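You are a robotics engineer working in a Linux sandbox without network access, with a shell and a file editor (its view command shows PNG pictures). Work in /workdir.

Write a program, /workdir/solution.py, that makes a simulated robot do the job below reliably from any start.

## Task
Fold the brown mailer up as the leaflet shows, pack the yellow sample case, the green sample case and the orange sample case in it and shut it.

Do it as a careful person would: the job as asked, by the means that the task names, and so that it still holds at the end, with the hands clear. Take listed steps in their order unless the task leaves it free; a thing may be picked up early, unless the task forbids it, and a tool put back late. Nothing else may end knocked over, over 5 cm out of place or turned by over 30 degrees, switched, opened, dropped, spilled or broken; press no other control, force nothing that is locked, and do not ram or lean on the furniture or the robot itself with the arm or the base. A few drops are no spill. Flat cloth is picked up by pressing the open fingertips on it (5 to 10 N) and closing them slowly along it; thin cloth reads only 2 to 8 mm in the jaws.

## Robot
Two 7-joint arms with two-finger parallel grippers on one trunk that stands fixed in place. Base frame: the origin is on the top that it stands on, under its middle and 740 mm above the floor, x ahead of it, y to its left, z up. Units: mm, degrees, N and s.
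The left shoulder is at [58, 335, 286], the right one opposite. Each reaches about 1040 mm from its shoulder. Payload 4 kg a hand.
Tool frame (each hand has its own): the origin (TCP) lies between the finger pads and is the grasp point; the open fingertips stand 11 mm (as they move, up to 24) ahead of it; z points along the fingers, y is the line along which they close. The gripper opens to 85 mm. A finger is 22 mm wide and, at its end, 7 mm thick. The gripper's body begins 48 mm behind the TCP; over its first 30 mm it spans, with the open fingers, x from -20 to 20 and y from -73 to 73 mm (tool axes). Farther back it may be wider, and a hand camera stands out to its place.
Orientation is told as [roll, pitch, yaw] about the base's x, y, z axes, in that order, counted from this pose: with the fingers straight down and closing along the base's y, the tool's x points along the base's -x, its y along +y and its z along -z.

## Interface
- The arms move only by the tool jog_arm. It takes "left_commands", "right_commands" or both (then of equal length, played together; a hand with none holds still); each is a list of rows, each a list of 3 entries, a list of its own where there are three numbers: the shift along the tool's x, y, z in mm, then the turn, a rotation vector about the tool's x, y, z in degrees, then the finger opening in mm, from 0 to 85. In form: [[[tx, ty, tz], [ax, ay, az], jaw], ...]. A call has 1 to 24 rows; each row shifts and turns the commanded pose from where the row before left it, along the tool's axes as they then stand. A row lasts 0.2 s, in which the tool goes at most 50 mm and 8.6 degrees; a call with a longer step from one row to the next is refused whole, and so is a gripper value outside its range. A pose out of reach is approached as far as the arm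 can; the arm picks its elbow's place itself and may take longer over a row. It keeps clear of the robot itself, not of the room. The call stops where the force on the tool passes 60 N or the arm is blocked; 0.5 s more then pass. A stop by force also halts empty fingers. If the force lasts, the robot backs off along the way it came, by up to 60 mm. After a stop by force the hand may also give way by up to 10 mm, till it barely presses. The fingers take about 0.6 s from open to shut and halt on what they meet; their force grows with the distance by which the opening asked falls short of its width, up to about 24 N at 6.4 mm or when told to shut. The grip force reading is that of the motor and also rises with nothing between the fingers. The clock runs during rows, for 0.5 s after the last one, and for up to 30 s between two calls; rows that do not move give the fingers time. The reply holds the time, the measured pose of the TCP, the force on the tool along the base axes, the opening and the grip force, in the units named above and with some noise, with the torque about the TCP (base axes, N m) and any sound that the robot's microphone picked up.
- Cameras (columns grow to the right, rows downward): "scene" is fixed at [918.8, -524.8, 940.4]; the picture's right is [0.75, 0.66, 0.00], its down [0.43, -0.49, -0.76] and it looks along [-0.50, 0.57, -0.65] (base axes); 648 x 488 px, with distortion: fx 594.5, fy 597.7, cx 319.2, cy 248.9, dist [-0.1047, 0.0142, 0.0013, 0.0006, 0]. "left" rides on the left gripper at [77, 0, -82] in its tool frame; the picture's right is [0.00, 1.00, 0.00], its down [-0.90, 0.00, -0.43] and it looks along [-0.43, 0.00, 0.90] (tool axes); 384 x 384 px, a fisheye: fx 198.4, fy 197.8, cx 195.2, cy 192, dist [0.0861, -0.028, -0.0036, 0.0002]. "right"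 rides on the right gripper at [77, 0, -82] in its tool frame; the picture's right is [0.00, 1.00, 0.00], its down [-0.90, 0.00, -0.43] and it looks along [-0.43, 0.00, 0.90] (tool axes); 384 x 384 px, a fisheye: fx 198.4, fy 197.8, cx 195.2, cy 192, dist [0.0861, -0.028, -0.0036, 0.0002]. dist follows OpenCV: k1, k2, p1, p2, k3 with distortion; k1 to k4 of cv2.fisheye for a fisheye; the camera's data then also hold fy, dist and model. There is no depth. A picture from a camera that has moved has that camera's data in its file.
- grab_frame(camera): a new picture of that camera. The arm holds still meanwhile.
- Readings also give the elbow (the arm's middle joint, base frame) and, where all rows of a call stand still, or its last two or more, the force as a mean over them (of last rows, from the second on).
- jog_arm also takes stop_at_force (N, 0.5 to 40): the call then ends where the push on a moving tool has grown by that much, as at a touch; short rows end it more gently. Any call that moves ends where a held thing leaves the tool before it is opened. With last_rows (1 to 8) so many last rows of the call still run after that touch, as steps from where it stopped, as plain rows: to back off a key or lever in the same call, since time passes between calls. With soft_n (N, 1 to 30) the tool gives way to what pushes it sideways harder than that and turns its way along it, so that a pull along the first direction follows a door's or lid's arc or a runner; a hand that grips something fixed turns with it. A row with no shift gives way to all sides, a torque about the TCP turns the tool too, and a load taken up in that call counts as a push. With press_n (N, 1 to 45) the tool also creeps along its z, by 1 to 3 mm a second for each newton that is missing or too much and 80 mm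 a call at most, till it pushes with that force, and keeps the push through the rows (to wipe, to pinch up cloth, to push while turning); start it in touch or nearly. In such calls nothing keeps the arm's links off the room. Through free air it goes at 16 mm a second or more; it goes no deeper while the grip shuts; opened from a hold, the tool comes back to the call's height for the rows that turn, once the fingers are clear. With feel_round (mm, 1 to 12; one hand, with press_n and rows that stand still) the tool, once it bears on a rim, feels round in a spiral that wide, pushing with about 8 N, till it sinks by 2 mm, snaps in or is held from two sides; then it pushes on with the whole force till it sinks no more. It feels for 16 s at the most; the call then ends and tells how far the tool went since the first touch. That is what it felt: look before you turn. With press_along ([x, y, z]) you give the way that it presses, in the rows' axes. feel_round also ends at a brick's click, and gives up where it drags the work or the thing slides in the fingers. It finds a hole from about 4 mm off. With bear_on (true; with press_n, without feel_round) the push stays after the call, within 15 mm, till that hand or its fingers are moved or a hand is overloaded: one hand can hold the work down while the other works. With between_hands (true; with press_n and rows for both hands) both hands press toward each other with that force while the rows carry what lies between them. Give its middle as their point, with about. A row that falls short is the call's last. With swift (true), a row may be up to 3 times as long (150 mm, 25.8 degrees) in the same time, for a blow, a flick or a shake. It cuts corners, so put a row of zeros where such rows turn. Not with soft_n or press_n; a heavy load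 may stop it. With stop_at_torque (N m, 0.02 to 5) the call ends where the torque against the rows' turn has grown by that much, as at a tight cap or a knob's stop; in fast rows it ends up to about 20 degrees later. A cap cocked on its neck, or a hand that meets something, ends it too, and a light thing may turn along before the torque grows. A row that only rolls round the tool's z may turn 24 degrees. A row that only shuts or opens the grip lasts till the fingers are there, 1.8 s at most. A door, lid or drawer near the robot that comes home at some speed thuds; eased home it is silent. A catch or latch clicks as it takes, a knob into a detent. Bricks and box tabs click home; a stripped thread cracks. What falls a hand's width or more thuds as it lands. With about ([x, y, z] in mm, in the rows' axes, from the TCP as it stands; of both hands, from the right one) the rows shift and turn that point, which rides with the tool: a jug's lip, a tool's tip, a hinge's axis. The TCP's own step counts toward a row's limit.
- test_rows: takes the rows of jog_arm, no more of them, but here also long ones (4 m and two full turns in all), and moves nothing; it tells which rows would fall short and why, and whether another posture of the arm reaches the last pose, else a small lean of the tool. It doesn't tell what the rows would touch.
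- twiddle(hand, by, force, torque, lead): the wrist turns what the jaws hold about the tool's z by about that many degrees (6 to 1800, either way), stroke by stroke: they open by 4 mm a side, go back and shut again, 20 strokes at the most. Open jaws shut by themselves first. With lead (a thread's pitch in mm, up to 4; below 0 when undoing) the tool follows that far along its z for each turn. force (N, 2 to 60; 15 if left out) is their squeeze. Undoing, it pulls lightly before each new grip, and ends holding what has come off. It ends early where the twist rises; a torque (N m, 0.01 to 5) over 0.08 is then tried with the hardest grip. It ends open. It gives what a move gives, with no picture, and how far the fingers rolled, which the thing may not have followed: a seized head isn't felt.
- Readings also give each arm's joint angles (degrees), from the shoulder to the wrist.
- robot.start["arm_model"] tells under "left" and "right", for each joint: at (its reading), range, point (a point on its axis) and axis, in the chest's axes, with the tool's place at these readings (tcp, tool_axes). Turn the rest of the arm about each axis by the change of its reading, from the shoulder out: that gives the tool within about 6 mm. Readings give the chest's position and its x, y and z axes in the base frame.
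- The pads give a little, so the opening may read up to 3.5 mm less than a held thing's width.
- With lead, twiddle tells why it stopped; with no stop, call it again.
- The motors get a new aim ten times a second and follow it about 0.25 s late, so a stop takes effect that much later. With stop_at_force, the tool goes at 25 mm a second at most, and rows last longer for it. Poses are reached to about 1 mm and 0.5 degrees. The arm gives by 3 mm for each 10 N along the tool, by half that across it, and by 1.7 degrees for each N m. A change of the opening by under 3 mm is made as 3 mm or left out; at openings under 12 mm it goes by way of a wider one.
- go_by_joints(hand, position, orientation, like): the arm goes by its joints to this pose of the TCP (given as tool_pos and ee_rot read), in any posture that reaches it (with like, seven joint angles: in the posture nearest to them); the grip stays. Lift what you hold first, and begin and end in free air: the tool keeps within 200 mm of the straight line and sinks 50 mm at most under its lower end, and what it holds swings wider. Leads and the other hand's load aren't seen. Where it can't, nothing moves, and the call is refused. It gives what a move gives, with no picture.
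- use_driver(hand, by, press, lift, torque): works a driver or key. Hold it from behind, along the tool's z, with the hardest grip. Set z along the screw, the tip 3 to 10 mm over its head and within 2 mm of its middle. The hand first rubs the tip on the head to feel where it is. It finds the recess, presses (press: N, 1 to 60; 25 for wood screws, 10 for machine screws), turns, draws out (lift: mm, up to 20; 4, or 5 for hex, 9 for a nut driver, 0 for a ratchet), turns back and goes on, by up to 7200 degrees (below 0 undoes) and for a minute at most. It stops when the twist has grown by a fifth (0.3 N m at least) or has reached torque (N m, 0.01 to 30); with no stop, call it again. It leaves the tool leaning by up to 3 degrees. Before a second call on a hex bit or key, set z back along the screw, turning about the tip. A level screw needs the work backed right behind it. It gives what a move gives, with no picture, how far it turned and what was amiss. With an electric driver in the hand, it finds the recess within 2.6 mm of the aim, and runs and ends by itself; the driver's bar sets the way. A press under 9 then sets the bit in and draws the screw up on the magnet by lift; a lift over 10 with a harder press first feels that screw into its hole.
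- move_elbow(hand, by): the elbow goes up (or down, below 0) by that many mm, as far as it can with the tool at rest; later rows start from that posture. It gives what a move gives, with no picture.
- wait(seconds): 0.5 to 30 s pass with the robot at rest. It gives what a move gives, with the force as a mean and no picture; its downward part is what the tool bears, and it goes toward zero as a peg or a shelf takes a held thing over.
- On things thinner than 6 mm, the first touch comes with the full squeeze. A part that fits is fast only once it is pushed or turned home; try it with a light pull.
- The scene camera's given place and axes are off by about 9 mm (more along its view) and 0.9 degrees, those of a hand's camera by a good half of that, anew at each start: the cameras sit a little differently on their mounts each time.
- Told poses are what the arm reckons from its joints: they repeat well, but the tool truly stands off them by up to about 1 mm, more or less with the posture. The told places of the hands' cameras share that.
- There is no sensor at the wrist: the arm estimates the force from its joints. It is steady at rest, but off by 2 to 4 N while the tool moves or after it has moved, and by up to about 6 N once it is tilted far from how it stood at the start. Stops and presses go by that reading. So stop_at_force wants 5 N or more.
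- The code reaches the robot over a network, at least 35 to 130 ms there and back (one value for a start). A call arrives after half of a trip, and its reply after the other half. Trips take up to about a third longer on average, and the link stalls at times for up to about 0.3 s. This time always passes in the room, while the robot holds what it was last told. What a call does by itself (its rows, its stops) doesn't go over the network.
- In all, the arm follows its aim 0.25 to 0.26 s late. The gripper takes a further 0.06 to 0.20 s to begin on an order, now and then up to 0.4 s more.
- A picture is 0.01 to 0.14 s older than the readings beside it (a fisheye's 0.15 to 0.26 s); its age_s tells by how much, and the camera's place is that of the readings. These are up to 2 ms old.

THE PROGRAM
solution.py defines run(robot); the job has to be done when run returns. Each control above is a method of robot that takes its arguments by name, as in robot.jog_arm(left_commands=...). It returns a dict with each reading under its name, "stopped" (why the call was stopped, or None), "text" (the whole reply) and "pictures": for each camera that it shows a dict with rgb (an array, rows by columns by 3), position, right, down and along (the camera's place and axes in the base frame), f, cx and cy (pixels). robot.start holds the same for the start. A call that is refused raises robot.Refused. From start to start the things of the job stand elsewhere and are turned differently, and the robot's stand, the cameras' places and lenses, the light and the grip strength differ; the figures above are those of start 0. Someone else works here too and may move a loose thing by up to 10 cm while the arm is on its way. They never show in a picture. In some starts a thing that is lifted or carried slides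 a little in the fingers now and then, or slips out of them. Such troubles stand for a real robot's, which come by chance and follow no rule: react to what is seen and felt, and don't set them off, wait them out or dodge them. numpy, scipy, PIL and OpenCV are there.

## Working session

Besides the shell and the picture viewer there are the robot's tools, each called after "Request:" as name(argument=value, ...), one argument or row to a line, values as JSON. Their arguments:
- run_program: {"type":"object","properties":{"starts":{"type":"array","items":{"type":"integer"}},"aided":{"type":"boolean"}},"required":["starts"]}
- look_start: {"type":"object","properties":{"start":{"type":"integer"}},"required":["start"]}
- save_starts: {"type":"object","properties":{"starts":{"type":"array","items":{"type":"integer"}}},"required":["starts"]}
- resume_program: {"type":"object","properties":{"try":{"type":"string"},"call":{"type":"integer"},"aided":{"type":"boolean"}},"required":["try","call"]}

Start 0 reads:
time: 0.0
left_tool_pos: [473.1, 623.5, 288.1]
left_ee_rot: [0.1, -0.1, 0.0]
left_contact_force: [0.0, 0.0, 0.0]
left_torque: [0.0, 0.0, 0.0]
left_finger_gap: 85.3
left_grip_force: 0.0
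left_joint angles: [-20.4, 28.9, 25.8, 73.6, -12.3, 80.0, -134.5]
left_elbow: [251.1, 406.8, 652.9]
right_tool_pos: [375.7, 9.9, 305.3]
right_ee_rot: [-0.1, 0.0, 0.0]
right_contact_force: [0.0, 0.0, 0.0]
right_torque: [0.0, 0.0, 0.0]
right_finger_gap: 85.3
right_grip_force: 0.0
right_joint angles: [47.6, 21.7, 0.9, 79.6, -0.3, 78.7, 133.4]
right_elbow: [169.1, -218.8, 677.0]
chest position: [-0.1, -0.0, 285.7]
chest axes: [[1.0, 0.0, 0.0], [0.0, 1.0, 0.0], [0.0, 0.0, 1.0]]
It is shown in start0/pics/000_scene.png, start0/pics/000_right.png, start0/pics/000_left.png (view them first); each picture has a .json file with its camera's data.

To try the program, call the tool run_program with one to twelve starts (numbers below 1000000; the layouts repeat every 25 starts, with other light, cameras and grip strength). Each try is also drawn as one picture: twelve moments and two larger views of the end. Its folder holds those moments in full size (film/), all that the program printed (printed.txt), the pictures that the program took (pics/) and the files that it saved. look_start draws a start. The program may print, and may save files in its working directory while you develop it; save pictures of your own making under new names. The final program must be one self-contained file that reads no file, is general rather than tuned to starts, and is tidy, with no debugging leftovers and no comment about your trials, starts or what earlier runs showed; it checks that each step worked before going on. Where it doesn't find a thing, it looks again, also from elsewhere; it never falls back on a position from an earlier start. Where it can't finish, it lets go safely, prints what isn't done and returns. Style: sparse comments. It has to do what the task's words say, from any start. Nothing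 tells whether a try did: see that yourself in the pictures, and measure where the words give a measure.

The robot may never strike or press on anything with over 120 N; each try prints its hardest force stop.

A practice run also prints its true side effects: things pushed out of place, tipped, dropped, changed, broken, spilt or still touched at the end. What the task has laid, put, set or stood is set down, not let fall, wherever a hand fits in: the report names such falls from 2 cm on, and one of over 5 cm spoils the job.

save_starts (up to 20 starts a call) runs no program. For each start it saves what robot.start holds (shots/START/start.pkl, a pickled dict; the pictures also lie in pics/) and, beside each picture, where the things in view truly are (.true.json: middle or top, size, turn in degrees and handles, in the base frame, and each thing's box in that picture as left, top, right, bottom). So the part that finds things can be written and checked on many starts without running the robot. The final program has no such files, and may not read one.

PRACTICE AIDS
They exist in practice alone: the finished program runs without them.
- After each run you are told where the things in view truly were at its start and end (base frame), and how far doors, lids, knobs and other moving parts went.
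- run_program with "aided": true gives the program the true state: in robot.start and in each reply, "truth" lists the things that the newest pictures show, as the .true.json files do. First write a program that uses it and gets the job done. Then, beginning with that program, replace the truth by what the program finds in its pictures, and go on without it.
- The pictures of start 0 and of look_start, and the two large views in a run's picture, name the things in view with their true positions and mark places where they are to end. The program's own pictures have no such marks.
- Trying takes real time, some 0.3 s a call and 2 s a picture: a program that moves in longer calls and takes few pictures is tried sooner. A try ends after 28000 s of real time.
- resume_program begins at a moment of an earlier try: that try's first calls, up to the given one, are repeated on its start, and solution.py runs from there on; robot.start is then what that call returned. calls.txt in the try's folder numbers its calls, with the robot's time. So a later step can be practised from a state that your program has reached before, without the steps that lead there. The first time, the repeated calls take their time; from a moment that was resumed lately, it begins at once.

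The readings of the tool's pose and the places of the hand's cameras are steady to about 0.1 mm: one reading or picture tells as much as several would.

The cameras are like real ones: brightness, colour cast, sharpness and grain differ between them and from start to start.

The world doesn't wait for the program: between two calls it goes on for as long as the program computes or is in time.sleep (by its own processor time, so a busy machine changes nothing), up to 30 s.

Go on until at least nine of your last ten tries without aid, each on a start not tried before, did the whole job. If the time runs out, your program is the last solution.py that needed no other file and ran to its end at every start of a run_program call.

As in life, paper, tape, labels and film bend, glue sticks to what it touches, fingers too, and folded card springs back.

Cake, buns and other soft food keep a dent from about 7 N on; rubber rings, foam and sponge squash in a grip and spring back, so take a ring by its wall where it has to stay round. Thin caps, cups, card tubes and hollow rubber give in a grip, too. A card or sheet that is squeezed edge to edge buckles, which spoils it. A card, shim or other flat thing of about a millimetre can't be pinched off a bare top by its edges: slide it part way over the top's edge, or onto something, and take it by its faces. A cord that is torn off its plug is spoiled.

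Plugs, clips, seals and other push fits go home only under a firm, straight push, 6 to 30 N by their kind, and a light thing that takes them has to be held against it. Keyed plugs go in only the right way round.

```bash
cd /workdir; ls -laR . | head -50; cat start0/pics/*.json; nproc; free -g; python3 -V
```

```text
.:
total 16
drwxr-xr-x  4 agent agent 4096 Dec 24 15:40 .
drwxr-xr-x 22 root  root  4096 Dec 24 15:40 ..
drwxr-xr-x  2 agent agent 4096 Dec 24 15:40 pics
drwxr-xr-x  3 agent agent 4096 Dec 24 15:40 start0

./pics:
total 8
drwxr-xr-x 2 agent agent 4096 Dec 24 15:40 .
drwxr-xr-x 4 agent agent 4096 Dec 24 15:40 ..

./start0:
total 12
drwxr-xr-x 3 agent agent 4096 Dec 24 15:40 .
drwxr-xr-x 4 agent agent 4096 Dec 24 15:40 ..
drwxr-xr-x 2 agent agent 4096 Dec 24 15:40 pics

./start0/pics:
total 816
drwxr-xr-x 2 agent agent   4096 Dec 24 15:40 .
drwxr-xr-x 3 agent agent   4096 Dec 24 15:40 ..
-rw-r--r-- 1 agent agent    268 Jan  1  1970 000_left.json
-rw-r--r-- 1 agent agent 200576 Jan  1  1970 000_left.png
-rw-r--r-- 1 agent agent    269 Jan  1  1970 000_right.json
-rw-r--r-- 1 agent agent 231983 Jan  1  1970 000_right.png
-rw-r--r-- 1 agent agent    272 Jan  1  1970 000_scene.json
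-rw-r--r-- 1 agent agent 378235 Jan  1  1970 000_scene.png
{"position": [396.4, 624.0, 369.8], "right": [0.0014, 1.0, 0.0017], "down": [0.9023, -0.0021, 0.4311], "along": [0.4311, 0.0009, -0.9024], "f": 198.4, "cx": 195.2, "cy": 192.0, "fy": 197.8, "dist": [0.0861, -0.028, -0.0036, 0.0002], "model": "fisheye", "age_s": 0.242}{"position": [298.3, 10.2, 387.0], "right": [0.0009, 1.0, -0.0002], "down": [0.9028, -0.0008, 0.4301], "along": [0.4301, -0.0005, -0.9028], "f": 198.4, "cx": 195.2, "cy": 192.0, "fy": 197.8, "dist": [0.0861, -0.028, -0.0036, 0.0002], "model": "fisheye", "age_s": 0.182}{"position": [918.8, -524.8, 940.4], "right": [0.7528, 0.6582, 0.0], "down": [0.4275, -0.489, -0.7603], "along": [-0.5005, 0.5724, -0.6495], "f": 594.5, "cx": 319.2, "cy": 248.9, "fy": 597.7, "dist": [-0.1047, 0.0142, 0.0013, 0.0006, 0], "model": "radial", "age_s": 0.071}2
               total        used        free      shared  buff/cache   available
Mem:               3           0           3           0           0           3
Swap:              0           0           0
Python 3.13.15
```

View /workdir/start0/pics/000_scene.png

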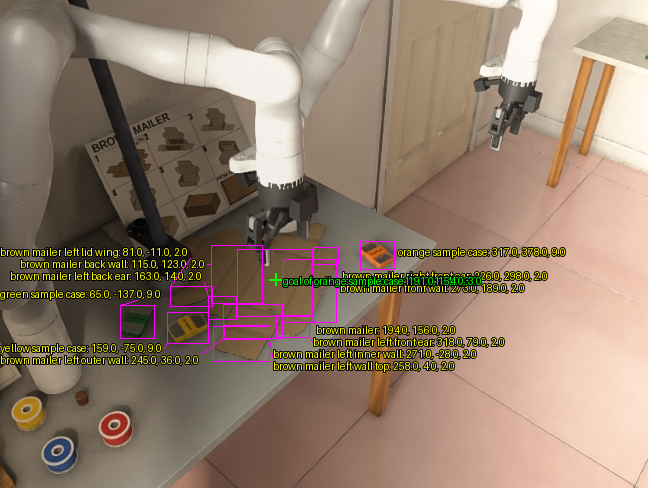

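View /workdir/start0/pics/000_right.png

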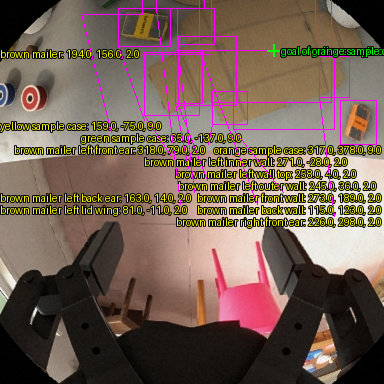

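View /workdir/start0/pics/000_left.png

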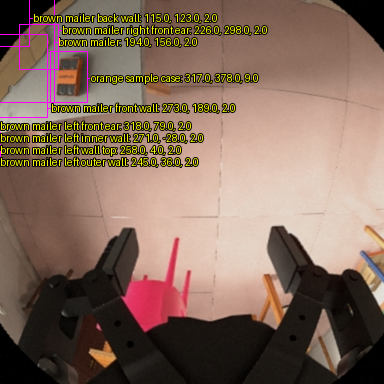

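Request:
save_starts(
  starts=[0,1,2,3,4,5,6,7,8,9,10,11,12,13,14,15,16,17,18,19],
)

```text
shots/0: start.pkl, pics/000_scene.true.json, pics/000_right.true.json, pics/000_left.true.json
shots/1: start.pkl, pics/000_scene.true.json, pics/000_right.true.json, pics/000_left.true.json
shots/2: start.pkl, pics/000_scene.true.json, pics/000_right.true.json, pics/000_left.true.json
shots/3: start.pkl, pics/000_scene.true.json, pics/000_right.true.json, pics/000_left.true.json
shots/4: start.pkl, pics/000_scene.true.json, pics/000_right.true.json, pics/000_left.true.json
shots/5: start.pkl, pics/000_scene.true.json, pics/000_right.true.json, pics/000_left.true.json
shots/6: start.pkl, pics/000_scene.true.json, pics/000_right.true.json, pics/000_left.true.json
shots/7: start.pkl, pics/000_scene.true.json, pics/000_right.true.json, pics/000_left.true.json
shots/8: start.pkl, pics/000_scene.true.json, pics/000_right.true.json, pics/000_left.true.json
shots/9: start.pkl, pics/000_scene.true.json, pics/000_right.true.json, pics/000_left.true.json
shots/10: start.pkl, pics/000_scene.true.json, pics/000_right.true.json, pics/000_left.true.json
shots/11: start.pkl, pics/000_scene.true.json, pics/000_right.true.json, pics/000_left.true.json
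shots/12: start.pkl, pics/000_scene.true.json, pics/000_right.true.json, pics/000_left.true.json
shots/13: start.pkl, pics/000_scene.true.json, pics/000_right.true.json, pics/000_left.true.json
shots/14: start.pkl, pics/000_scene.true.json, pics/000_right.true.json, pics/000_left.true.json
shots/15: start.pkl, pics/000_scene.true.json, pics/000_right.true.json, pics/000_left.true.json
shots/16: start.pkl, pics/000_scene.true.json, pics/000_right.true.json, pics/000_left.true.json
shots/17: start.pkl, pics/000_scene.true.json, pics/000_right.true.json, pics/000_left.true.json
shots/18: start.pkl, pics/000_scene.true.json, pics/000_right.true.json, pics/000_left.true.json
shots/19: start.pkl, pics/000_scene.true.json, pics/000_right.true.json, pics/000_left.true.json
```

Request:
save_starts(
  starts=[20,21,22,23,24],
)

```text
shots/20: start.pkl, pics/000_scene.true.json, pics/000_right.true.json, pics/000_left.true.json
shots/21: start.pkl, pics/000_scene.true.json, pics/000_right.true.json, pics/000_left.true.json
shots/22: start.pkl, pics/000_scene.true.json, pics/000_right.true.json, pics/000_left.true.json
shots/23: start.pkl, pics/000_scene.true.json, pics/000_right.true.json, pics/000_left.true.json
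shots/24: start.pkl, pics/000_scene.true.json, pics/000_right.true.json, pics/000_left.true.json
```

```bash
cd /workdir; ls shots/0 shots/0/pics; python3 -c "
import json
for c in ['scene','right','left']:
    d=json.load(open(f'shots/0/pics/000_{c}.true.json'))
    print(c)
    if isinstance(d,list):
        for t in d: print(t)
    else: print(json.dumps(d,indent=0)[:6000])
"; python3 -c "
import pickle
d=pickle.load(open('shots/0/start.pkl','rb'))
for k,v in d.items():
    if k=='pictures':
        for c,p in v.items(): print(c,{a:(b if a!='rgb' else b.shape) for a,b in p.items()})
    else: print(k,v)
"
```

```text
shots/0:
pics
start.pkl

shots/0/pics:
000_left.json
000_left.png
000_left.true.json
000_right.json
000_right.png
000_right.true.json
000_scene.json
000_scene.png
000_scene.true.json
scene
{
"time_s": 0.0,
"things": [
{
"name": "brown mailer",
"centre": [
194.0,
156.0,
2.0
],
"size": [
196.0,
108.0,
3.0
],
"yaw": 113.0,
"tilt": 0,
"foot_top_z": [
0.0,
3.0
],
"box": [
237,
249,
312,
316
]
},
{
"name": "yellow sample case",
"centre": [
159.0,
-75.0,
9.0
],
"size": [
76.0,
46.0,
17.0
],
"yaw": 76.0,
"tilt": 0,
"foot_top_z": [
0.0,
17.0
],
"box": [
167,
312,
208,
343
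]
},
{
"name": "brown mailer inside",
"top": [
191.0,
154.0,
3.0
],
"size": [
152.0,
81.0
],
"yaw": 113.0
},
{
"name": "green sample case",
"centre": [
65.0,
-137.0,
9.0
],
"size": [
76.0,
46.0,
17.0
],
"yaw": -60.0,
"tilt": 0,
"foot_top_z": [
0.0,
17.0
],
"box": [
120,
305,
154,
338
]
},
{
"name": "orange sample case",
"centre": [
317.0,
378.0,
9.0
],
"size": [
76.0,
46.0,
17.0
],
"yaw": -11.0,
"tilt": 0,
"foot_top_z": [
0.0,
17.0
],
"box": [
360,
241,
394,
269
]
},
{
"name": "brown mailer left front ear",
"centre": [
318.0,
79.0,
2.0
],
"handles": [
[
321.0,
61.0,
2.0
]
],
"moves": "turns",
"axis": [
-0.92,
-0.39,
0.0
],
"pivot": [
311.0,
102.0,
2.0
],
"now": -0.0,
"shut_open": [
90.0,
0.0
],
"box": [
276,
315,
309,
337
]
},
{
"name": "brown mailer left inner wall",
"centre": [
271.0,
-28.0,
2.0
],
"handles": [
[
280.0,
-49.0,
2.0
]
],
"moves": "turns",
"axis": [
-0.92,
-0.39,
0.0
],
"pivot": [
259.0,
1.0,
2.0
],
"now": -0.0,
"shut_open": [
90.0,
0.0
],
"box": [
213,
326,
269,
361
]
},
{
"name": "brown mailer left wall top",
"centre": [
258.0,
4.0,
2.0
],
"moves": "turns",
"axis": [
-0.92,
-0.39,
0.0
],
"pivot": [
257.0,
7.0,
2.0
],
"now": -0.0,
"shut_open": [
90.0,
0.0
],
"box": [
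224,
325,
269,
339
]
},
{
"name": "brown mailer left outer wall",
"centre": [
245.0,
36.0,
2.0
],
"moves": "turns",
"axis": [
-0.92,
-0.39,
0.0
],
"pivot": [
232.0,
65.0,
2.0
],
"now": 0.0,
"shut_open": [
90.0,
0.0
],
"box": [
223,
304,
282,
338
]
},
{
"name": "brown mailer front wall",
"centre": [
273.0,
189.0,
2.0
],
"moves": "turns",
"axis": [
0.39,
-0.92,
0.0
],
"pivot": [
244.0,
177.0,
2.0
],
"now": 0.0,
"shut_open": [
90.0,
0.0
],
"box": [
283,
259,
336,
322
]
},
{
"name": "brown mailer left back ear",
"centre": [
163.0,
14.0,
2.0
],
"handles": [
[
173.0,
-1.0,
2.0
]
],
"moves": "turns",
"axis": [
-0.92,
-0.39,
0.0
],
"pivot": [
151.0,
35.0,
2.0
],
"now": 0.0,
"shut_open": [
90.0,
0.0
],
"box": [
208,
296,
236,
319
]
},
{
"name": "brown mailer back wall",
"centre": [
115.0,
123.0,
2.0
],
"moves": "turns",
"axis": [
-0.39,
0.92,
0.0
],
"pivot": [
145.0,
135.0,
2.0
],
"now": 0.0,
"shut_open": [
90.0,
0.0
],
"box": [
211,
245,
262,
303
]
},
{
"name": "brown mailer left lid wing",
"centre": [
81.0,
-11.0,
2.0
],
"handles": [
[
80.0,
-36.0,
2.0
]
],
"moves": "turns",
"axis": [
-0.92,
-0.39,
0.0
],
"pivot": [
73.0,
11.0,
2.0
],
"now": 0.0,
"shut_open": [
90.0,
0.0
],
"box": [
170,
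286,
212,
306
]
},
{
"name": "brown mailer right front ear",
"centre": [
226.0,
298.0,
2.0
],
"handles": [
[
215.0,
313.0,
2.0
]
],
"moves": "turns",
"axis": [
0.92,
0.39,
0.0
],
"pivot": [
237.0,
277.0,
2.0
],
"now": -0.0,
"shut_open": [
90.0,
0.0
],
"box": [
313,
247,
338,
264
]
}
]
}
right
{
"time_s": 0.0,
"things": [
{
"name": "brown mailer",
"centre": [
194.0,
156.0,
2.0
],
"size": [
196.0,
108.0,
3.0
],
"yaw": 113.0,
"tilt": 0,
"foot_top_z": [
0.0,
3.0
],
"box": [
211,
-1,
331,
102
]
},
{
"name": "yellow sample case",
"centre": [
159.0,
-75.0,
9.0
],
"size": [
76.0,
46.0,
17.0
],
"yaw": 76.0,
"tilt": 0,
"foot_top_z": [
0.0,
17.0
],
"box": [
118,
8,
170,
46
]
},
{
"name": "brown mailer inside",
"top": [
191.0,
154.0,
3.0
],
"size": [
152.0,
81.0
],
"yaw": 113.0
},
{
"name": "green sample case",
"centre": [
65.0,
-137.0,
9.0
],
"size": [
76.0,
46.0,
17.0
],
"yaw": -60.0,
"tilt": 0,
"foot_top_z": [
0.0,
17.0
],
"box": [
81,
-32,
142,
14
]
},
{
"name": "orange sample case",
"centre": [
317.0,
378.0,
9.0
],
"size": [
76.0,
46.0,
17.0
],
"yaw": -11.0,
"tilt": 0,
"foot_top_z": [
0.0,
17.0
],
"box": [
340,
100,
376,
144
]
},
{
"name": "brown mailer left front ear",
"centre": [
318.0,
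79.0,
2.0
],
"handles": [
[
321.0,
61.0,
2.0
]
],
"moves": "turns",
"axis": [
-0.92,
-0.39,
0.0
],
"pivot": [
311.0,
102.0,
2.0
],
"now": -0.0,
"shut_open": [
90.0,
0.0
],
"box": [
212,
91,
247,
124
]
},
{
"name": "brown mailer left inner wall",
"centre": [
271.0,
-28.0,
2.0
],
"handles": [
[
280.0,
-49.0,
2.0
]
],
"moves": "turns",
"axis": [
-0.92,
-0.39,
0.0
],
"pivot": [
259.0,
1.0,
2.0
],
"now": -0.0,
"shut_open": [
90.0,
0.0
],
"box": [
144,
52,
199,
115
]
},
{
"name": "brown mailer left wall top",
"centre": [
258.0,
4.0,
2.0
],
"moves": "turns",
"axis": [
-0.92,
-0.39,
0.0
],
"pivot": [
257.0,
7.0,
2.0
],
"now": -0.0,
"shut_open": [
90.0,
0.0
],
"box": [
175,
50,
202,
103
]
},
{
"name": "brown mailer left outer wall",
"centre": [
245.0,
36.0,
2.0
],
"moves": "turns",
"axis": [
-0.92,
-0.39,
0.0
],
"pivot": [
232.0,
65.0,
2.0
],
"now": 0.0,
"shut_open": [
90.0,
0.0
],
"box": [
178,
36,
236,
105
]
},
{
"name": "brown mailer front wall",
"centre": [
273.0,
189.0,
2.0
],
"moves": "turns",
"axis": [
0.39,
-0.92,
0.0
],
"pivot": [
244.0,
177.0,
2.0
],
"now": 0.0,
"shut_open": [
90.0,
0.0
],
"box": [
233,
50,
334,
129
]
},
{
"name": "brown mailer left back ear",
"centre": [
163.0,
14.0,
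2.0
],
"handles": [
[
173.0,
-1.0,
2.0
]
],
"moves": "turns",
"axis": [
-0.92,
-0.39,
0.0
],
"pivot": [
151.0,
35.0,
2.0
],
"now": 0.0,
"shut_open": [
90.0,
0.0
],
"box": [
177,
8,
214,
44
]
},
{
"name": "brown mailer back wall",
"centre": [
115.0,
123.0,
2.0
],
"moves": "turns",
"axis": [
-0.39,
0.92,
0.0
],
"pivot": [
145.0,
135.0,
2.0
],
"now": 0.0,
"shut_open": [
90.0,
0.0
],
"box": [
199,
-24,
315,
50
]
},
{
"name": "brown mailer left lid wing",
"centre": [
81.0,
-11.0,
2.0
],
"handles": [
[
80.0,
-36.0,
2.0
]
],
"moves": "turns",
"axis": [
-0.92,
-0.39,
0.0
],
"pivot": [
73.0,
11.0,
2.0
],
"now": 0.0,
"shut_open": [
90.0,
0.0
],
"box": [
156,
-26,
204,
8
]
},
{
"name": "brown mailer right front ear",
"centre": [
226.0,
298.0,
2.0
],
"handles": [
[
215.0,
313.0,
2.0
]
],
"moves": "turns",
"axis": [
0.92,
0.39,
0.0
],
"pivot": [
237.0,
277.0,
2.0
],
"now": -0.0,
"shut_open": [
90.0,
0.0
],
"box": [
319,
56,
349,
97
]
}
]
}
left
{
"time_s": 0.0,
"things": [
{
"name": "brown mailer",
"centre": [
194.0,
156.0,
2.0
],
"size": [
196.0,
108.0,
3.0
],
"yaw": 113.0,
"tilt": 0,
"foot_top_z": [
0.0,
3.0
],
"box": [
-31,
-6,
54,
102
]
},
{
"name": "yellow sample case",
"centre": [
159.0,
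-75.0,
9.0
],
"size": [
76.0,
46.0,
17.0
],
"yaw": 76.0,
"tilt": 0,
"foot_top_z": [
0.0,
17.0
]
},
{
"name": "brown mailer inside",
"top": [
191.0,
154.0,
3.0
],
"size": [
152.0,
81.0
],
"yaw": 113.0
},
{
"name": "green sample case",
"centre": [
65.0,
-137.0,
9.0
],
"size": [
76.0,
46.0,
17.0
],
"yaw": -60.0,
"tilt": 0,
"foot_top_z": [
0.0,
17.0
]
},
{
"name": "orange sample case",
"centre": [
317.0,
378.0,
9.0
],
"size": [
76.0,
46.0,
17.0
],
"yaw": -11.0,
"tilt": 0,
"foot_top_z": [
0.0,
17.0
],
"box": [
50,
51,
87,
102
]
},
{
"name": "brown mailer left front ear",
"centre": [
318.0,
79.0,
2.0
],
"handles": [
[
321.0,
61.0,
2.0
]
],
"moves": "turns",
"axis": [
-0.92,
-0.39,
0.0
],
"pivot": [
311.0,
102.0,
2.0
],
"now": -0.0,
"shut_open": [
90.0,
0.0
],
"box": [
-25,
87,
-2,
121
]
},
{
"name": "brown mailer left inner wall",
"centre": [
271.0,
-28.0,
2.0
],
"handles": [
[
280.0,
-49.0,
2.0
]
],
"moves": "turns",
"axis": [
-0.92,
-0.39,
0.0
],
"pivot": [
259.0,
1.0,
2.0
],
"now": -0.0,
"shut_open": [
90.0,
0.0
],
"box": [
-35,
91,
-21,
120
]
},
{
"name": "brown mailer left wall top",
"centre": [
258.0,
4.0,
2.0
],
"moves": "turns",
"axis": [
-0.92,
-0.39,
0.0
],
"pivot": [
257.0,
7.0,
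2.0
],
"now": -0.0,
"shut_open": [
90.0,
0.0
],
"box": [
-34,
88,
-20,
112
]
},
{
"name": "brown mailer left outer wall",
"centre": [
245.0,
36.0,
2.0
],
"moves": "turns",
"axis": [
-0.92,
-0.39,
0.0
],
"pivot": [
232.0,
65.0,
2.0
],
"now": 0.0,
"shut_open": [
90.0,
0.0
],
"box": [
-34,
60,
-4,
112
]
},
{
"name": "brown mailer front wall",
"centre": [
273.0,
189.0,
2.0
],
"moves": "turns",
"axis": [
0.39,
-0.92,
0.0
],
"pivot": [
244.0,
177.0,
2.0
],
"now": 0.0,
"shut_open": [
90.0,
0.0
],
"box": [
-21,
34,
47,
117
]
},
{
"name": "brown mailer left back ear",
"centre": [
163.0,
14.0,
2.0
],
"handles": [
[
173.0,
-1.0,
2.0
]
],
"moves": "turns",
"axis": [
-0.92,
-0.39,
0.0
],
"pivot": [
151.0,
35.0,
2.0
],
"now": 0.0,
"shut_open": [
90.0,
0.0
]
},
{
"name": "brown mailer back wall",
"centre": [
115.0,
123.0,
2.0
],
"moves": "turns",
"axis": [
-0.39,
0.92,
0.0
],
"pivot": [
145.0,
135.0,
2.0
],
"now": 0.0,
"shut_open": [
90.0,
0.0
],
"box": [
-11,
-4,
29,
46
]
},
{
"name": "brown mailer left lid wing",
"centre": [
81.0,
-11.0,
2.0
],
"handles": [
[
80.0,
-36.0,
2.0
]
],
"moves": "turns",
"axis": [
-0.92,
-0.39,
0.0
],
"pivot": [
73.0,
11.0,
2.0
],
"now": 0.0,
"shut_open": [
90.0,
0.0
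]
},
{
"name": "brown mailer right front ear",
"centre": [
226.0,
298.0,
2.0
],
"handles": [
[
215.0,
313.0,
2.0
]
],
"moves": "turns",
"axis": [
0.92,
0.39,
0.0
],
"pivot": [
237.0,
277.0,
2.0
],
"now": -0.0,
"shut_open": [
90.0,
0.0
],
"box": [
19,
24,
58,
69
]
}
]
}
stopped None
text time: 0.0
left_tool_pos: [473.1, 623.5, 288.1]
left_ee_rot: [0.1, -0.1, 0.0]
left_contact_force: [0.0, 0.0, 0.0]
left_torque: [0.0, 0.0, 0.0]
left_finger_gap: 85.3
left_grip_force: 0.0
left_joint angles: [-20.4, 28.9, 25.8, 73.6, -12.3, 80.0, -134.5]
left_elbow: [251.1, 406.8, 652.9]
right_tool_pos: [375.7, 9.9, 305.3]
right_ee_rot: [-0.1, 0.0, 0.0]
right_contact_force: [0.0, 0.0, 0.0]
right_torque: [0.0, 0.0, 0.0]
right_finger_gap: 85.3
right_grip_force: 0.0
right_joint angles: [47.6, 21.7, 0.9, 79.6, -0.3, 78.7, 133.4]
right_elbow: [169.1, -218.8, 677.0]
chest position: [-0.1, -0.0, 285.7]
chest axes: [[1.0, 0.0, 0.0], [0.0, 1.0, 0.0], [0.0, 0.0, 1.0]]
time 0.0
left_tool_pos [473.1, 623.5, 288.1]
left_ee_rot [0.1, -0.1, 0.0]
left_contact_force [0.0, 0.0, 0.0]
left_torque [0.0, 0.0, 0.0]
left_finger_gap 85.3
left_grip_force 0.0
left_joint angles [-20.4, 28.9, 25.8, 73.6, -12.3, 80.0, -134.5]
left_elbow [251.1, 406.8, 652.9]
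right_tool_pos [375.7, 9.9, 305.3]
right_ee_rot [-0.1, 0.0, 0.0]
right_contact_force [0.0, 0.0, 0.0]
right_torque [0.0, 0.0, 0.0]
right_finger_gap 85.3
right_grip_force 0.0
right_joint angles [47.6, 21.7, 0.9, 79.6, -0.3, 78.7, 133.4]
right_elbow [169.1, -218.8, 677.0]
chest position [-0.1, -0.0, 285.7]
chest axes [[1.0, 0.0, 0.0], [0.0, 1.0, 0.0], [0.0, 0.0, 1.0]]
scene {'position': array([ 918.8, -524.8,  940.4]), 'right': array([0.7528, 0.6582, 0.    ]), 'down': array([ 0.4275, -0.489 , -0.7603]), 'along': array([-0.5005,  0.5724, -0.6495]), 'f': 594.5, 'cx': 319.2, 'cy': 248.9, 'fy': 597.7, 'dist': array([-0.1047,  0.0142,  0.0013,  0.0006,  0.    ]), 'model': 'radial', 'age_s': 0.071, 'rgb': (488, 648, 3)}
right {'position': array([298.3,  10.2, 387. ]), 'right': array([ 9.e-04,  1.e+00, -2.e-04]), 'down': array([ 9.028e-01, -8.000e-04,  4.301e-01]), 'along': array([ 4.301e-01, -5.000e-04, -9.028e-01]), 'f': 198.4, 'cx': 195.2, 'cy': 192.0, 'fy': 197.8, 'dist': array([ 0.0861, -0.028 , -0.0036,  0.0002]), 'model': 'fisheye', 'age_s': 0.182, 'rgb': (384, 384, 3)}
left {'position': array([396.4, 624. , 369.8]), 'right': array([0.0014, 1.    , 0.0017]), 'down': array([ 0.9023, -0.0021,  0.4311]), 'along': array([ 4.311e-01,  9.000e-04, -9.024e-01]), 'f': 198.4, 'cx': 195.2, 'cy': 192.0, 'fy': 197.8, 'dist': array([ 0.0861, -0.028 , -0.0036,  0.0002]), 'model': 'fisheye', 'age_s': 0.242, 'rgb': (384, 384, 3)}
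arm_model {'left': {'at': [-20.36, 28.91, 25.8, 73.65, -12.34, 80.04, -134.52], 'range': [[-175.0, 175.0], [-126.0, 126.0], [-175.0, 175.0], [2.0, 145.0], [-175.0, 175.0], [-117.0, 117.0], [-175.0, 175.0]], 'point': [[60.0, 330.0, -128.3], [58.1, 335.0, 0.0], [151.3, 376.4, 184.2], [250.9, 407.2, 367.0], [399.3, 549.0, 330.0], [472.6, 623.2, 311.9], [473.0, 623.3, 144.4]], 'axis': [[0.0, 0.0, -1.0], [-0.3479, 0.9375, 0.0], [0.4532, 0.1682, 0.8754], [-0.6704, 0.7116, 0.2104], [0.6913, 0.702, -0.1712], [-0.7125, 0.7017, -0.0002], [0.0015, 0.0012, -1.0]], 'slides': [False, False, False, False, False, False, False], 'tcp': [473.2, 623.5, 2.4], 'tool_axes': [[-1.0, 0.0007, -0.0015], [0.0007, 1.0, 0.0012], [0.0015, 0.0012, -1.0]]}, 'right': {'at': [47.59, 21.73, 0.94, 79.64, -0.31, 78.66, 133.36], 'range': [[-175.0, 175.0], [-126.0, 126.0], [-175.0, 175.0], [2.0, 145.0], [-175.0, 175.0], [-117.0, 117.0], [-175.0, 175.0]], 'point': [[60.0, -330.0, -128.3], [64.0, -333.6, 0.0], [121.2, -280.4, 195.5], [169.1, -218.5, 390.9], [304.7, -65.6, 349.7], [375.9, 10.0, 328.9], [375.8, 10.0, 161.4]], 'axis': [[0.0, 0.0, 1.0], [-0.7383, 0.6745, 0.0], [-0.2497, -0.2733, -0.9289], [-0.7279, 0.6856, -0.0061], [-0.6731, -0.7128, 0.1971], [-0.7272, 0.6864, -0.0008], [-0.0002, 0.0009, 1.0]], 'slides': [False, False, False, False, False, False, False], 'tcp': [375.9, 9.9, 19.4], 'tool_axes': [[-1.0, -0.0002, -0.0002], [-0.0002, 1.0, -0.0009], [0.0002, -0.0009, -1.0]]}}
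```

```bash
cd /workdir; mkdir -p tools view; cat > tools/sheet.py <<'E'
import pickle,sys,numpy as np
from PIL import Image
def sheet(ids,out,cam='scene',cols=3):
    ims=[pickle.load(open(f'shots/{i}/start.pkl','rb'))['pictures'][cam]['rgb'] for i in ids]
    h=max(i.shape[0] for i in ims);w=max(i.shape[1] for i in ims)
    rows=(len(ims)+cols-1)//cols
    S=np.zeros((rows*h,cols*w,3),np.uint8)
    for k,i in enumerate(ims):
        S[(k//cols)*h:(k//cols)*h+i.shape[0],(k%cols)*w:(k%cols)*w+i.shape[1]]=i
    Image.fromarray(S).save(out)
sheet(range(0,9),'view/s0.png');sheet(range(9,18),'view/s1.png');sheet(range(18,25),'view/s2.png')
E
python3 tools/sheet.py
python3 - <<'E'
import json,pickle
for i in range(25):
    d=json.load(open(f'/workdir/shots/{i}/pics/000_scene.true.json'))['things']
    s=pickle.load(open(f'/workdir/shots/{i}/start.pkl','rb'))
    o=[]
    for t in d:
        if 'size' in t: o.append(f"{t['name'].split()[0] if 'inside' not in t['name'] else 'ins'} {[int(x) for x in t.get('centre',t.get('top'))[:2]]} {int(t['yaw'])} {[int(x) for x in t['size']]}")
    print(i,' | '.join(o))
    print('     ',s['left_tool_pos'],s['right_tool_pos'],s['chest position'],s['pictures']['scene']['position'], s['pictures']['scene']['f'])
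E
```

```text
0 brown [194, 156] 113 [196, 108, 3] | yellow [159, -75] 76 [76, 46, 17] | ins [191, 154] 113 [152, 81] | green [65, -137] -60 [76, 46, 17] | orange [317, 378] -11 [76, 46, 17]
      [473.1, 623.5, 288.1] [375.7, 9.9, 305.3] [-0.1, -0.0, 285.7] [ 918.8 -524.8  940.4] 594.5
1 brown [213, 90] 123 [196, 108, 3] | yellow [228, -212] -42 [76, 46, 17] | ins [210, 88] 123 [152, 81] | green [39, -207] -167 [76, 46, 17] | orange [286, 411] 166 [76, 46, 17] | red [260, -325] 90 [56, 56, 30]
      [517.0, 295.1, 284.3] [535.4, -94.2, 268.8] [-0.1, 0.1, 285.9] [ 997.6 -682.2 1398.8] 594.5
2 brown [249, 72] 76 [196, 108, 3] | yellow [156, -222] -132 [76, 46, 17] | ins [245, 73] 76 [152, 81] | green [56, -155] -75 [76, 46, 17] | orange [220, 407] 52 [76, 46, 17] | red [260, -325] 90 [56, 56, 30]
      [486.1, 396.9, 257.9] [447.8, -104.8, 255.2] [-0.0, -0.0, 285.9] [ 834.7 -700.2  837.1] 594.5
3 brown [274, -7] 74 [196, 108, 3] | yellow [246, -316] -110 [76, 46, 17] | ins [270, -6] 74 [152, 81] | green [94, -225] -66 [76, 46, 17] | orange [174, 334] 27 [76, 46, 17] | red [260, -425] 90 [56, 56, 30]
      [366.8, 86.0, 339.0] [476.5, -260.9, 334.9] [0.1, -0.1, 285.9] [574.  478.1 819.1] 513.4
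4 brown [245, 148] 62 [196, 108, 3] | yellow [248, -192] -116 [76, 46, 17] | ins [241, 150] 62 [152, 81] | green [138, -145] 48 [76, 46, 17] | orange [218, 409] -126 [76, 46, 17]
      [395.4, 441.6, 289.9] [457.9, -43.1, 244.2] [-0.1, -0.2, 285.9] [ 421.5 -614.9  612.1] 496.1
5 brown [271, 22] 77 [196, 108, 3] | yellow [300, -273] -11 [76, 46, 17] | ins [267, 23] 77 [152, 81] | green [68, -224] 120 [76, 46, 17] | orange [155, 286] 87 [76, 46, 17] | red [260, -425] 90 [56, 56, 30]
      [431.8, 158.7, 320.7] [472.6, -269.1, 270.7] [-0.1, -0.0, 285.9] [766.2 897.2 838.2] 594.5
6 brown [202, 83] 76 [196, 108, 3] | yellow [303, -204] -20 [76, 46, 17] | ins [198, 84] 76 [152, 81] | green [92, -230] 34 [76, 46, 17] | orange [193, 459] 65 [76, 46, 17] | red [260, -325] 90 [56, 56, 30]
      [495.0, 397.2, 246.0] [450.4, -92.9, 309.5] [-0.1, -0.1, 285.7] [ 985.6 -926.9 1185. ] 594.5
7 brown [239, 94] 90 [196, 108, 3] | yellow [79, -123] 1 [76, 46, 17] | ins [235, 94] 90 [152, 81] | green [149, -209] 148 [76, 46, 17] | orange [297, 413] 151 [76, 46, 17]
      [529.9, 413.4, 244.0] [376.0, -13.6, 320.2] [0.0, 0.1, 285.8] [ 572.2 -457.4  770.1] 492.8
8 brown [276, 107] 94 [196, 108, 3] | yellow [275, -212] -83 [76, 46, 17] | ins [272, 106] 94 [152, 81] | green [-5, -197] -110 [76, 46, 17] | orange [265, 447] -80 [76, 46, 17]
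      [453.9, 299.6, 318.8] [373.0, -50.1, 298.1] [-0.0, 0.1, 285.7] [ 840.6 -759.6  797.7] 594.5
9 brown [192, 161] 56 [196, 108, 3] | yellow [270, -182] 123 [76, 46, 17] | ins [189, 163] 56 [152, 81] | green [109, -219] -23 [76, 46, 17] | orange [198, 424] -14 [76, 46, 17]
      [408.0, 359.0, 317.2] [375.9, -14.5, 333.8] [0.0, -0.1, 285.8] [ 407.1 -458.9  838.2] 517.8
10 brown [212, 176] 102 [196, 108, 3] | yellow [220, -147] 41 [76, 46, 17] | ins [208, 176] 102 [152, 81] | green [67, -172] -61 [76, 46, 17] | orange [240, 465] 148 [76, 46, 17]
      [473.6, 536.2, 312.6] [374.9, 33.7, 319.0] [0.0, -0.1, 285.8] [ 592.7 -526.9  650.8] 582.1
11 brown [200, 147] 121 [196, 108, 3] | yellow [263, -202] -118 [76, 46, 17] | ins [196, 145] 121 [152, 81] | green [76, -169] -139 [76, 46, 17] | orange [252, 428] 8 [76, 46, 17]
      [416.3, 478.3, 285.2] [375.1, 23.8, 287.8] [0.2, -0.0, 285.8] [ 421.6 -586.2  670.5] 513.5
12 brown [235, 12] 65 [196, 108, 3] | yellow [246, -252] 54 [76, 46, 17] | ins [232, 14] 65 [152, 81] | green [23, -168] -62 [76, 46, 17] | orange [179, 393] 128 [76, 46, 17] | red [260, -375] 90 [56, 56, 30]
      [428.8, 166.8, 291.6] [421.2, -185.6, 315.0] [-0.0, 0.0, 285.9] [ 376.6 -553.2  771.9] 503.8
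13 brown [194, 11] 102 [196, 108, 3] | yellow [323, -291] 141 [76, 46, 17] | ins [190, 11] 102 [152, 81] | green [181, -290] -118 [76, 46, 17] | orange [326, 311] -48 [76, 46, 17] | red [260, -425] 90 [56, 56, 30] | blue [230, -525] 90 [56, 56, 30]
      [440.8, 130.7, 300.9] [526.7, -361.5, 245.1] [0.1, -0.0, 285.7] [633.5 650.5 655.9] 540.2
14 brown [248, 141] 62 [196, 108, 3] | yellow [43, -202] -82 [76, 46, 17] | ins [244, 142] 62 [152, 81] | green [335, -124] 111 [76, 46, 17] | orange [221, 451] 124 [76, 46, 17]
      [455.0, 479.5, 282.1] [375.8, 22.8, 323.6] [0.2, 0.2, 285.9] [ 719.8 -804.4  798.6] 594.5
15 brown [222, 9] 64 [196, 108, 3] | yellow [282, -253] -178 [76, 46, 17] | ins [218, 11] 64 [152, 81] | green [17, -118] -20 [76, 46, 17] | orange [240, 292] -107 [76, 46, 17]
      [444.1, 118.2, 298.2] [429.5, -164.6, 318.3] [0.1, -0.1, 285.8] [581.5 596.6 740.2] 557.2
16 brown [212, 74] 62 [196, 108, 3] | yellow [255, -215] -144 [76, 46, 17] | ins [208, 76] 62 [152, 81] | green [106, -217] 77 [76, 46, 17] | orange [209, 365] 147 [76, 46, 17]
      [466.0, 279.9, 294.8] [435.7, -146.4, 322.8] [0.0, 0.1, 285.7] [ 503.2 -609.8  620.4] 546.9
17 brown [231, 149] 76 [196, 108, 3] | yellow [155, -253] 94 [76, 46, 17] | ins [227, 150] 76 [152, 81] | green [54, -159] 21 [76, 46, 17] | orange [205, 449] -3 [76, 46, 17]
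      [400.9, 519.5, 300.1] [375.0, 32.4, 258.4] [0.1, -0.1, 286.0] [ 616.5 -546.1  638. ] 586.4
18 brown [260, 45] 92 [196, 108, 3] | yellow [319, -342] -31 [76, 46, 17] | ins [256, 45] 92 [152, 81] | green [45, -206] 39 [76, 46, 17] | orange [326, 329] -90 [76, 46, 17] | red [260, -425] 90 [56, 56, 30]
      [436.1, 147.3, 276.4] [463.7, -284.0, 334.0] [0.0, 0.1, 285.7] [1001.7 -837.6 1416.7] 594.5
19 brown [190, 36] 89 [196, 108, 3] | yellow [180, -294] 15 [76, 46, 17] | ins [186, 36] 89 [152, 81] | green [68, -193] -164 [76, 46, 17] | orange [191, 365] 26 [76, 46, 17] | red [260, -425] 90 [56, 56, 30]
      [434.0, 151.8, 266.1] [409.0, -209.4, 340.3] [0.0, 0.0, 285.7] [ 777.8 -661.6  973.3] 594.5
20 brown [269, 109] 118 [196, 108, 3] | yellow [148, -203] 30 [76, 46, 17] | ins [265, 107] 118 [152, 81] | green [255, -175] -49 [76, 46, 17] | orange [236, 372] 131 [76, 46, 17] | red [260, -325] 90 [56, 56, 30]
      [448.4, 307.4, 310.2] [450.1, -97.4, 294.9] [0.1, -0.2, 286.0] [ 682.6 -496.9  578.3] 557.4
21 brown [124, 181] -131 [196, 108, 3] | yellow [218, 453] -129 [76, 46, 17] | ins [127, 178] -131 [152, 81] | green [404, 270] -157 [76, 46, 17] | orange [40, -111] -82 [76, 46, 17] | blue [421, 534] -135 [56, 56, 30] | leaflet [329, -143] -136 [420, 193, 265] | red [329, 484] -135 [56, 56, 30] | cord [481, 714] -132 [148, 16, 30] | yellow [502, 445] -135 [56, 56, 30] | dispenser [590, 606] -135 [170, 113, 62] | rod [410, 410] 45 [22, 22, 22]
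      [422.2, 576.1, 302.0] [370.3, 68.5, 308.9] [0.0, 0.2, 285.9] [ 245.  1051.9  681.3] 594.5
22 brown [212, 52] 95 [196, 108, 3] | yellow [207, -273] -35 [76, 46, 17] | ins [208, 52] 95 [152, 81] | green [118, -183] -175 [76, 46, 17] | orange [173, 348] 93 [76, 46, 17]
      [425.0, 174.5, 261.5] [437.7, -141.6, 317.7] [-0.2, 0.0, 285.7] [ 533.9 -511.8  727.9] 480.1
23 brown [228, 137] 78 [196, 108, 3] | yellow [236, -192] -99 [76, 46, 17] | ins [224, 138] 78 [152, 81] | green [-2, -219] -167 [76, 46, 17] | orange [187, 450] -70 [76, 46, 17]
      [433.5, 480.6, 259.5] [376.7, 9.9, 324.9] [0.1, -0.0, 285.7] [ 647.  -439.3  682.9] 541.9
24 brown [199, 82] 124 [196, 108, 3] | yellow [226, -257] -42 [76, 46, 17] | ins [196, 80] 124 [152, 81] | green [101, -221] -89 [76, 46, 17] | orange [325, 333] -153 [76, 46, 17]
      [483.1, 249.9, 283.5] [447.8, -103.4, 321.4] [0.1, -0.1, 285.9] [ 688.3 -596.4  619.7] 561.3
```

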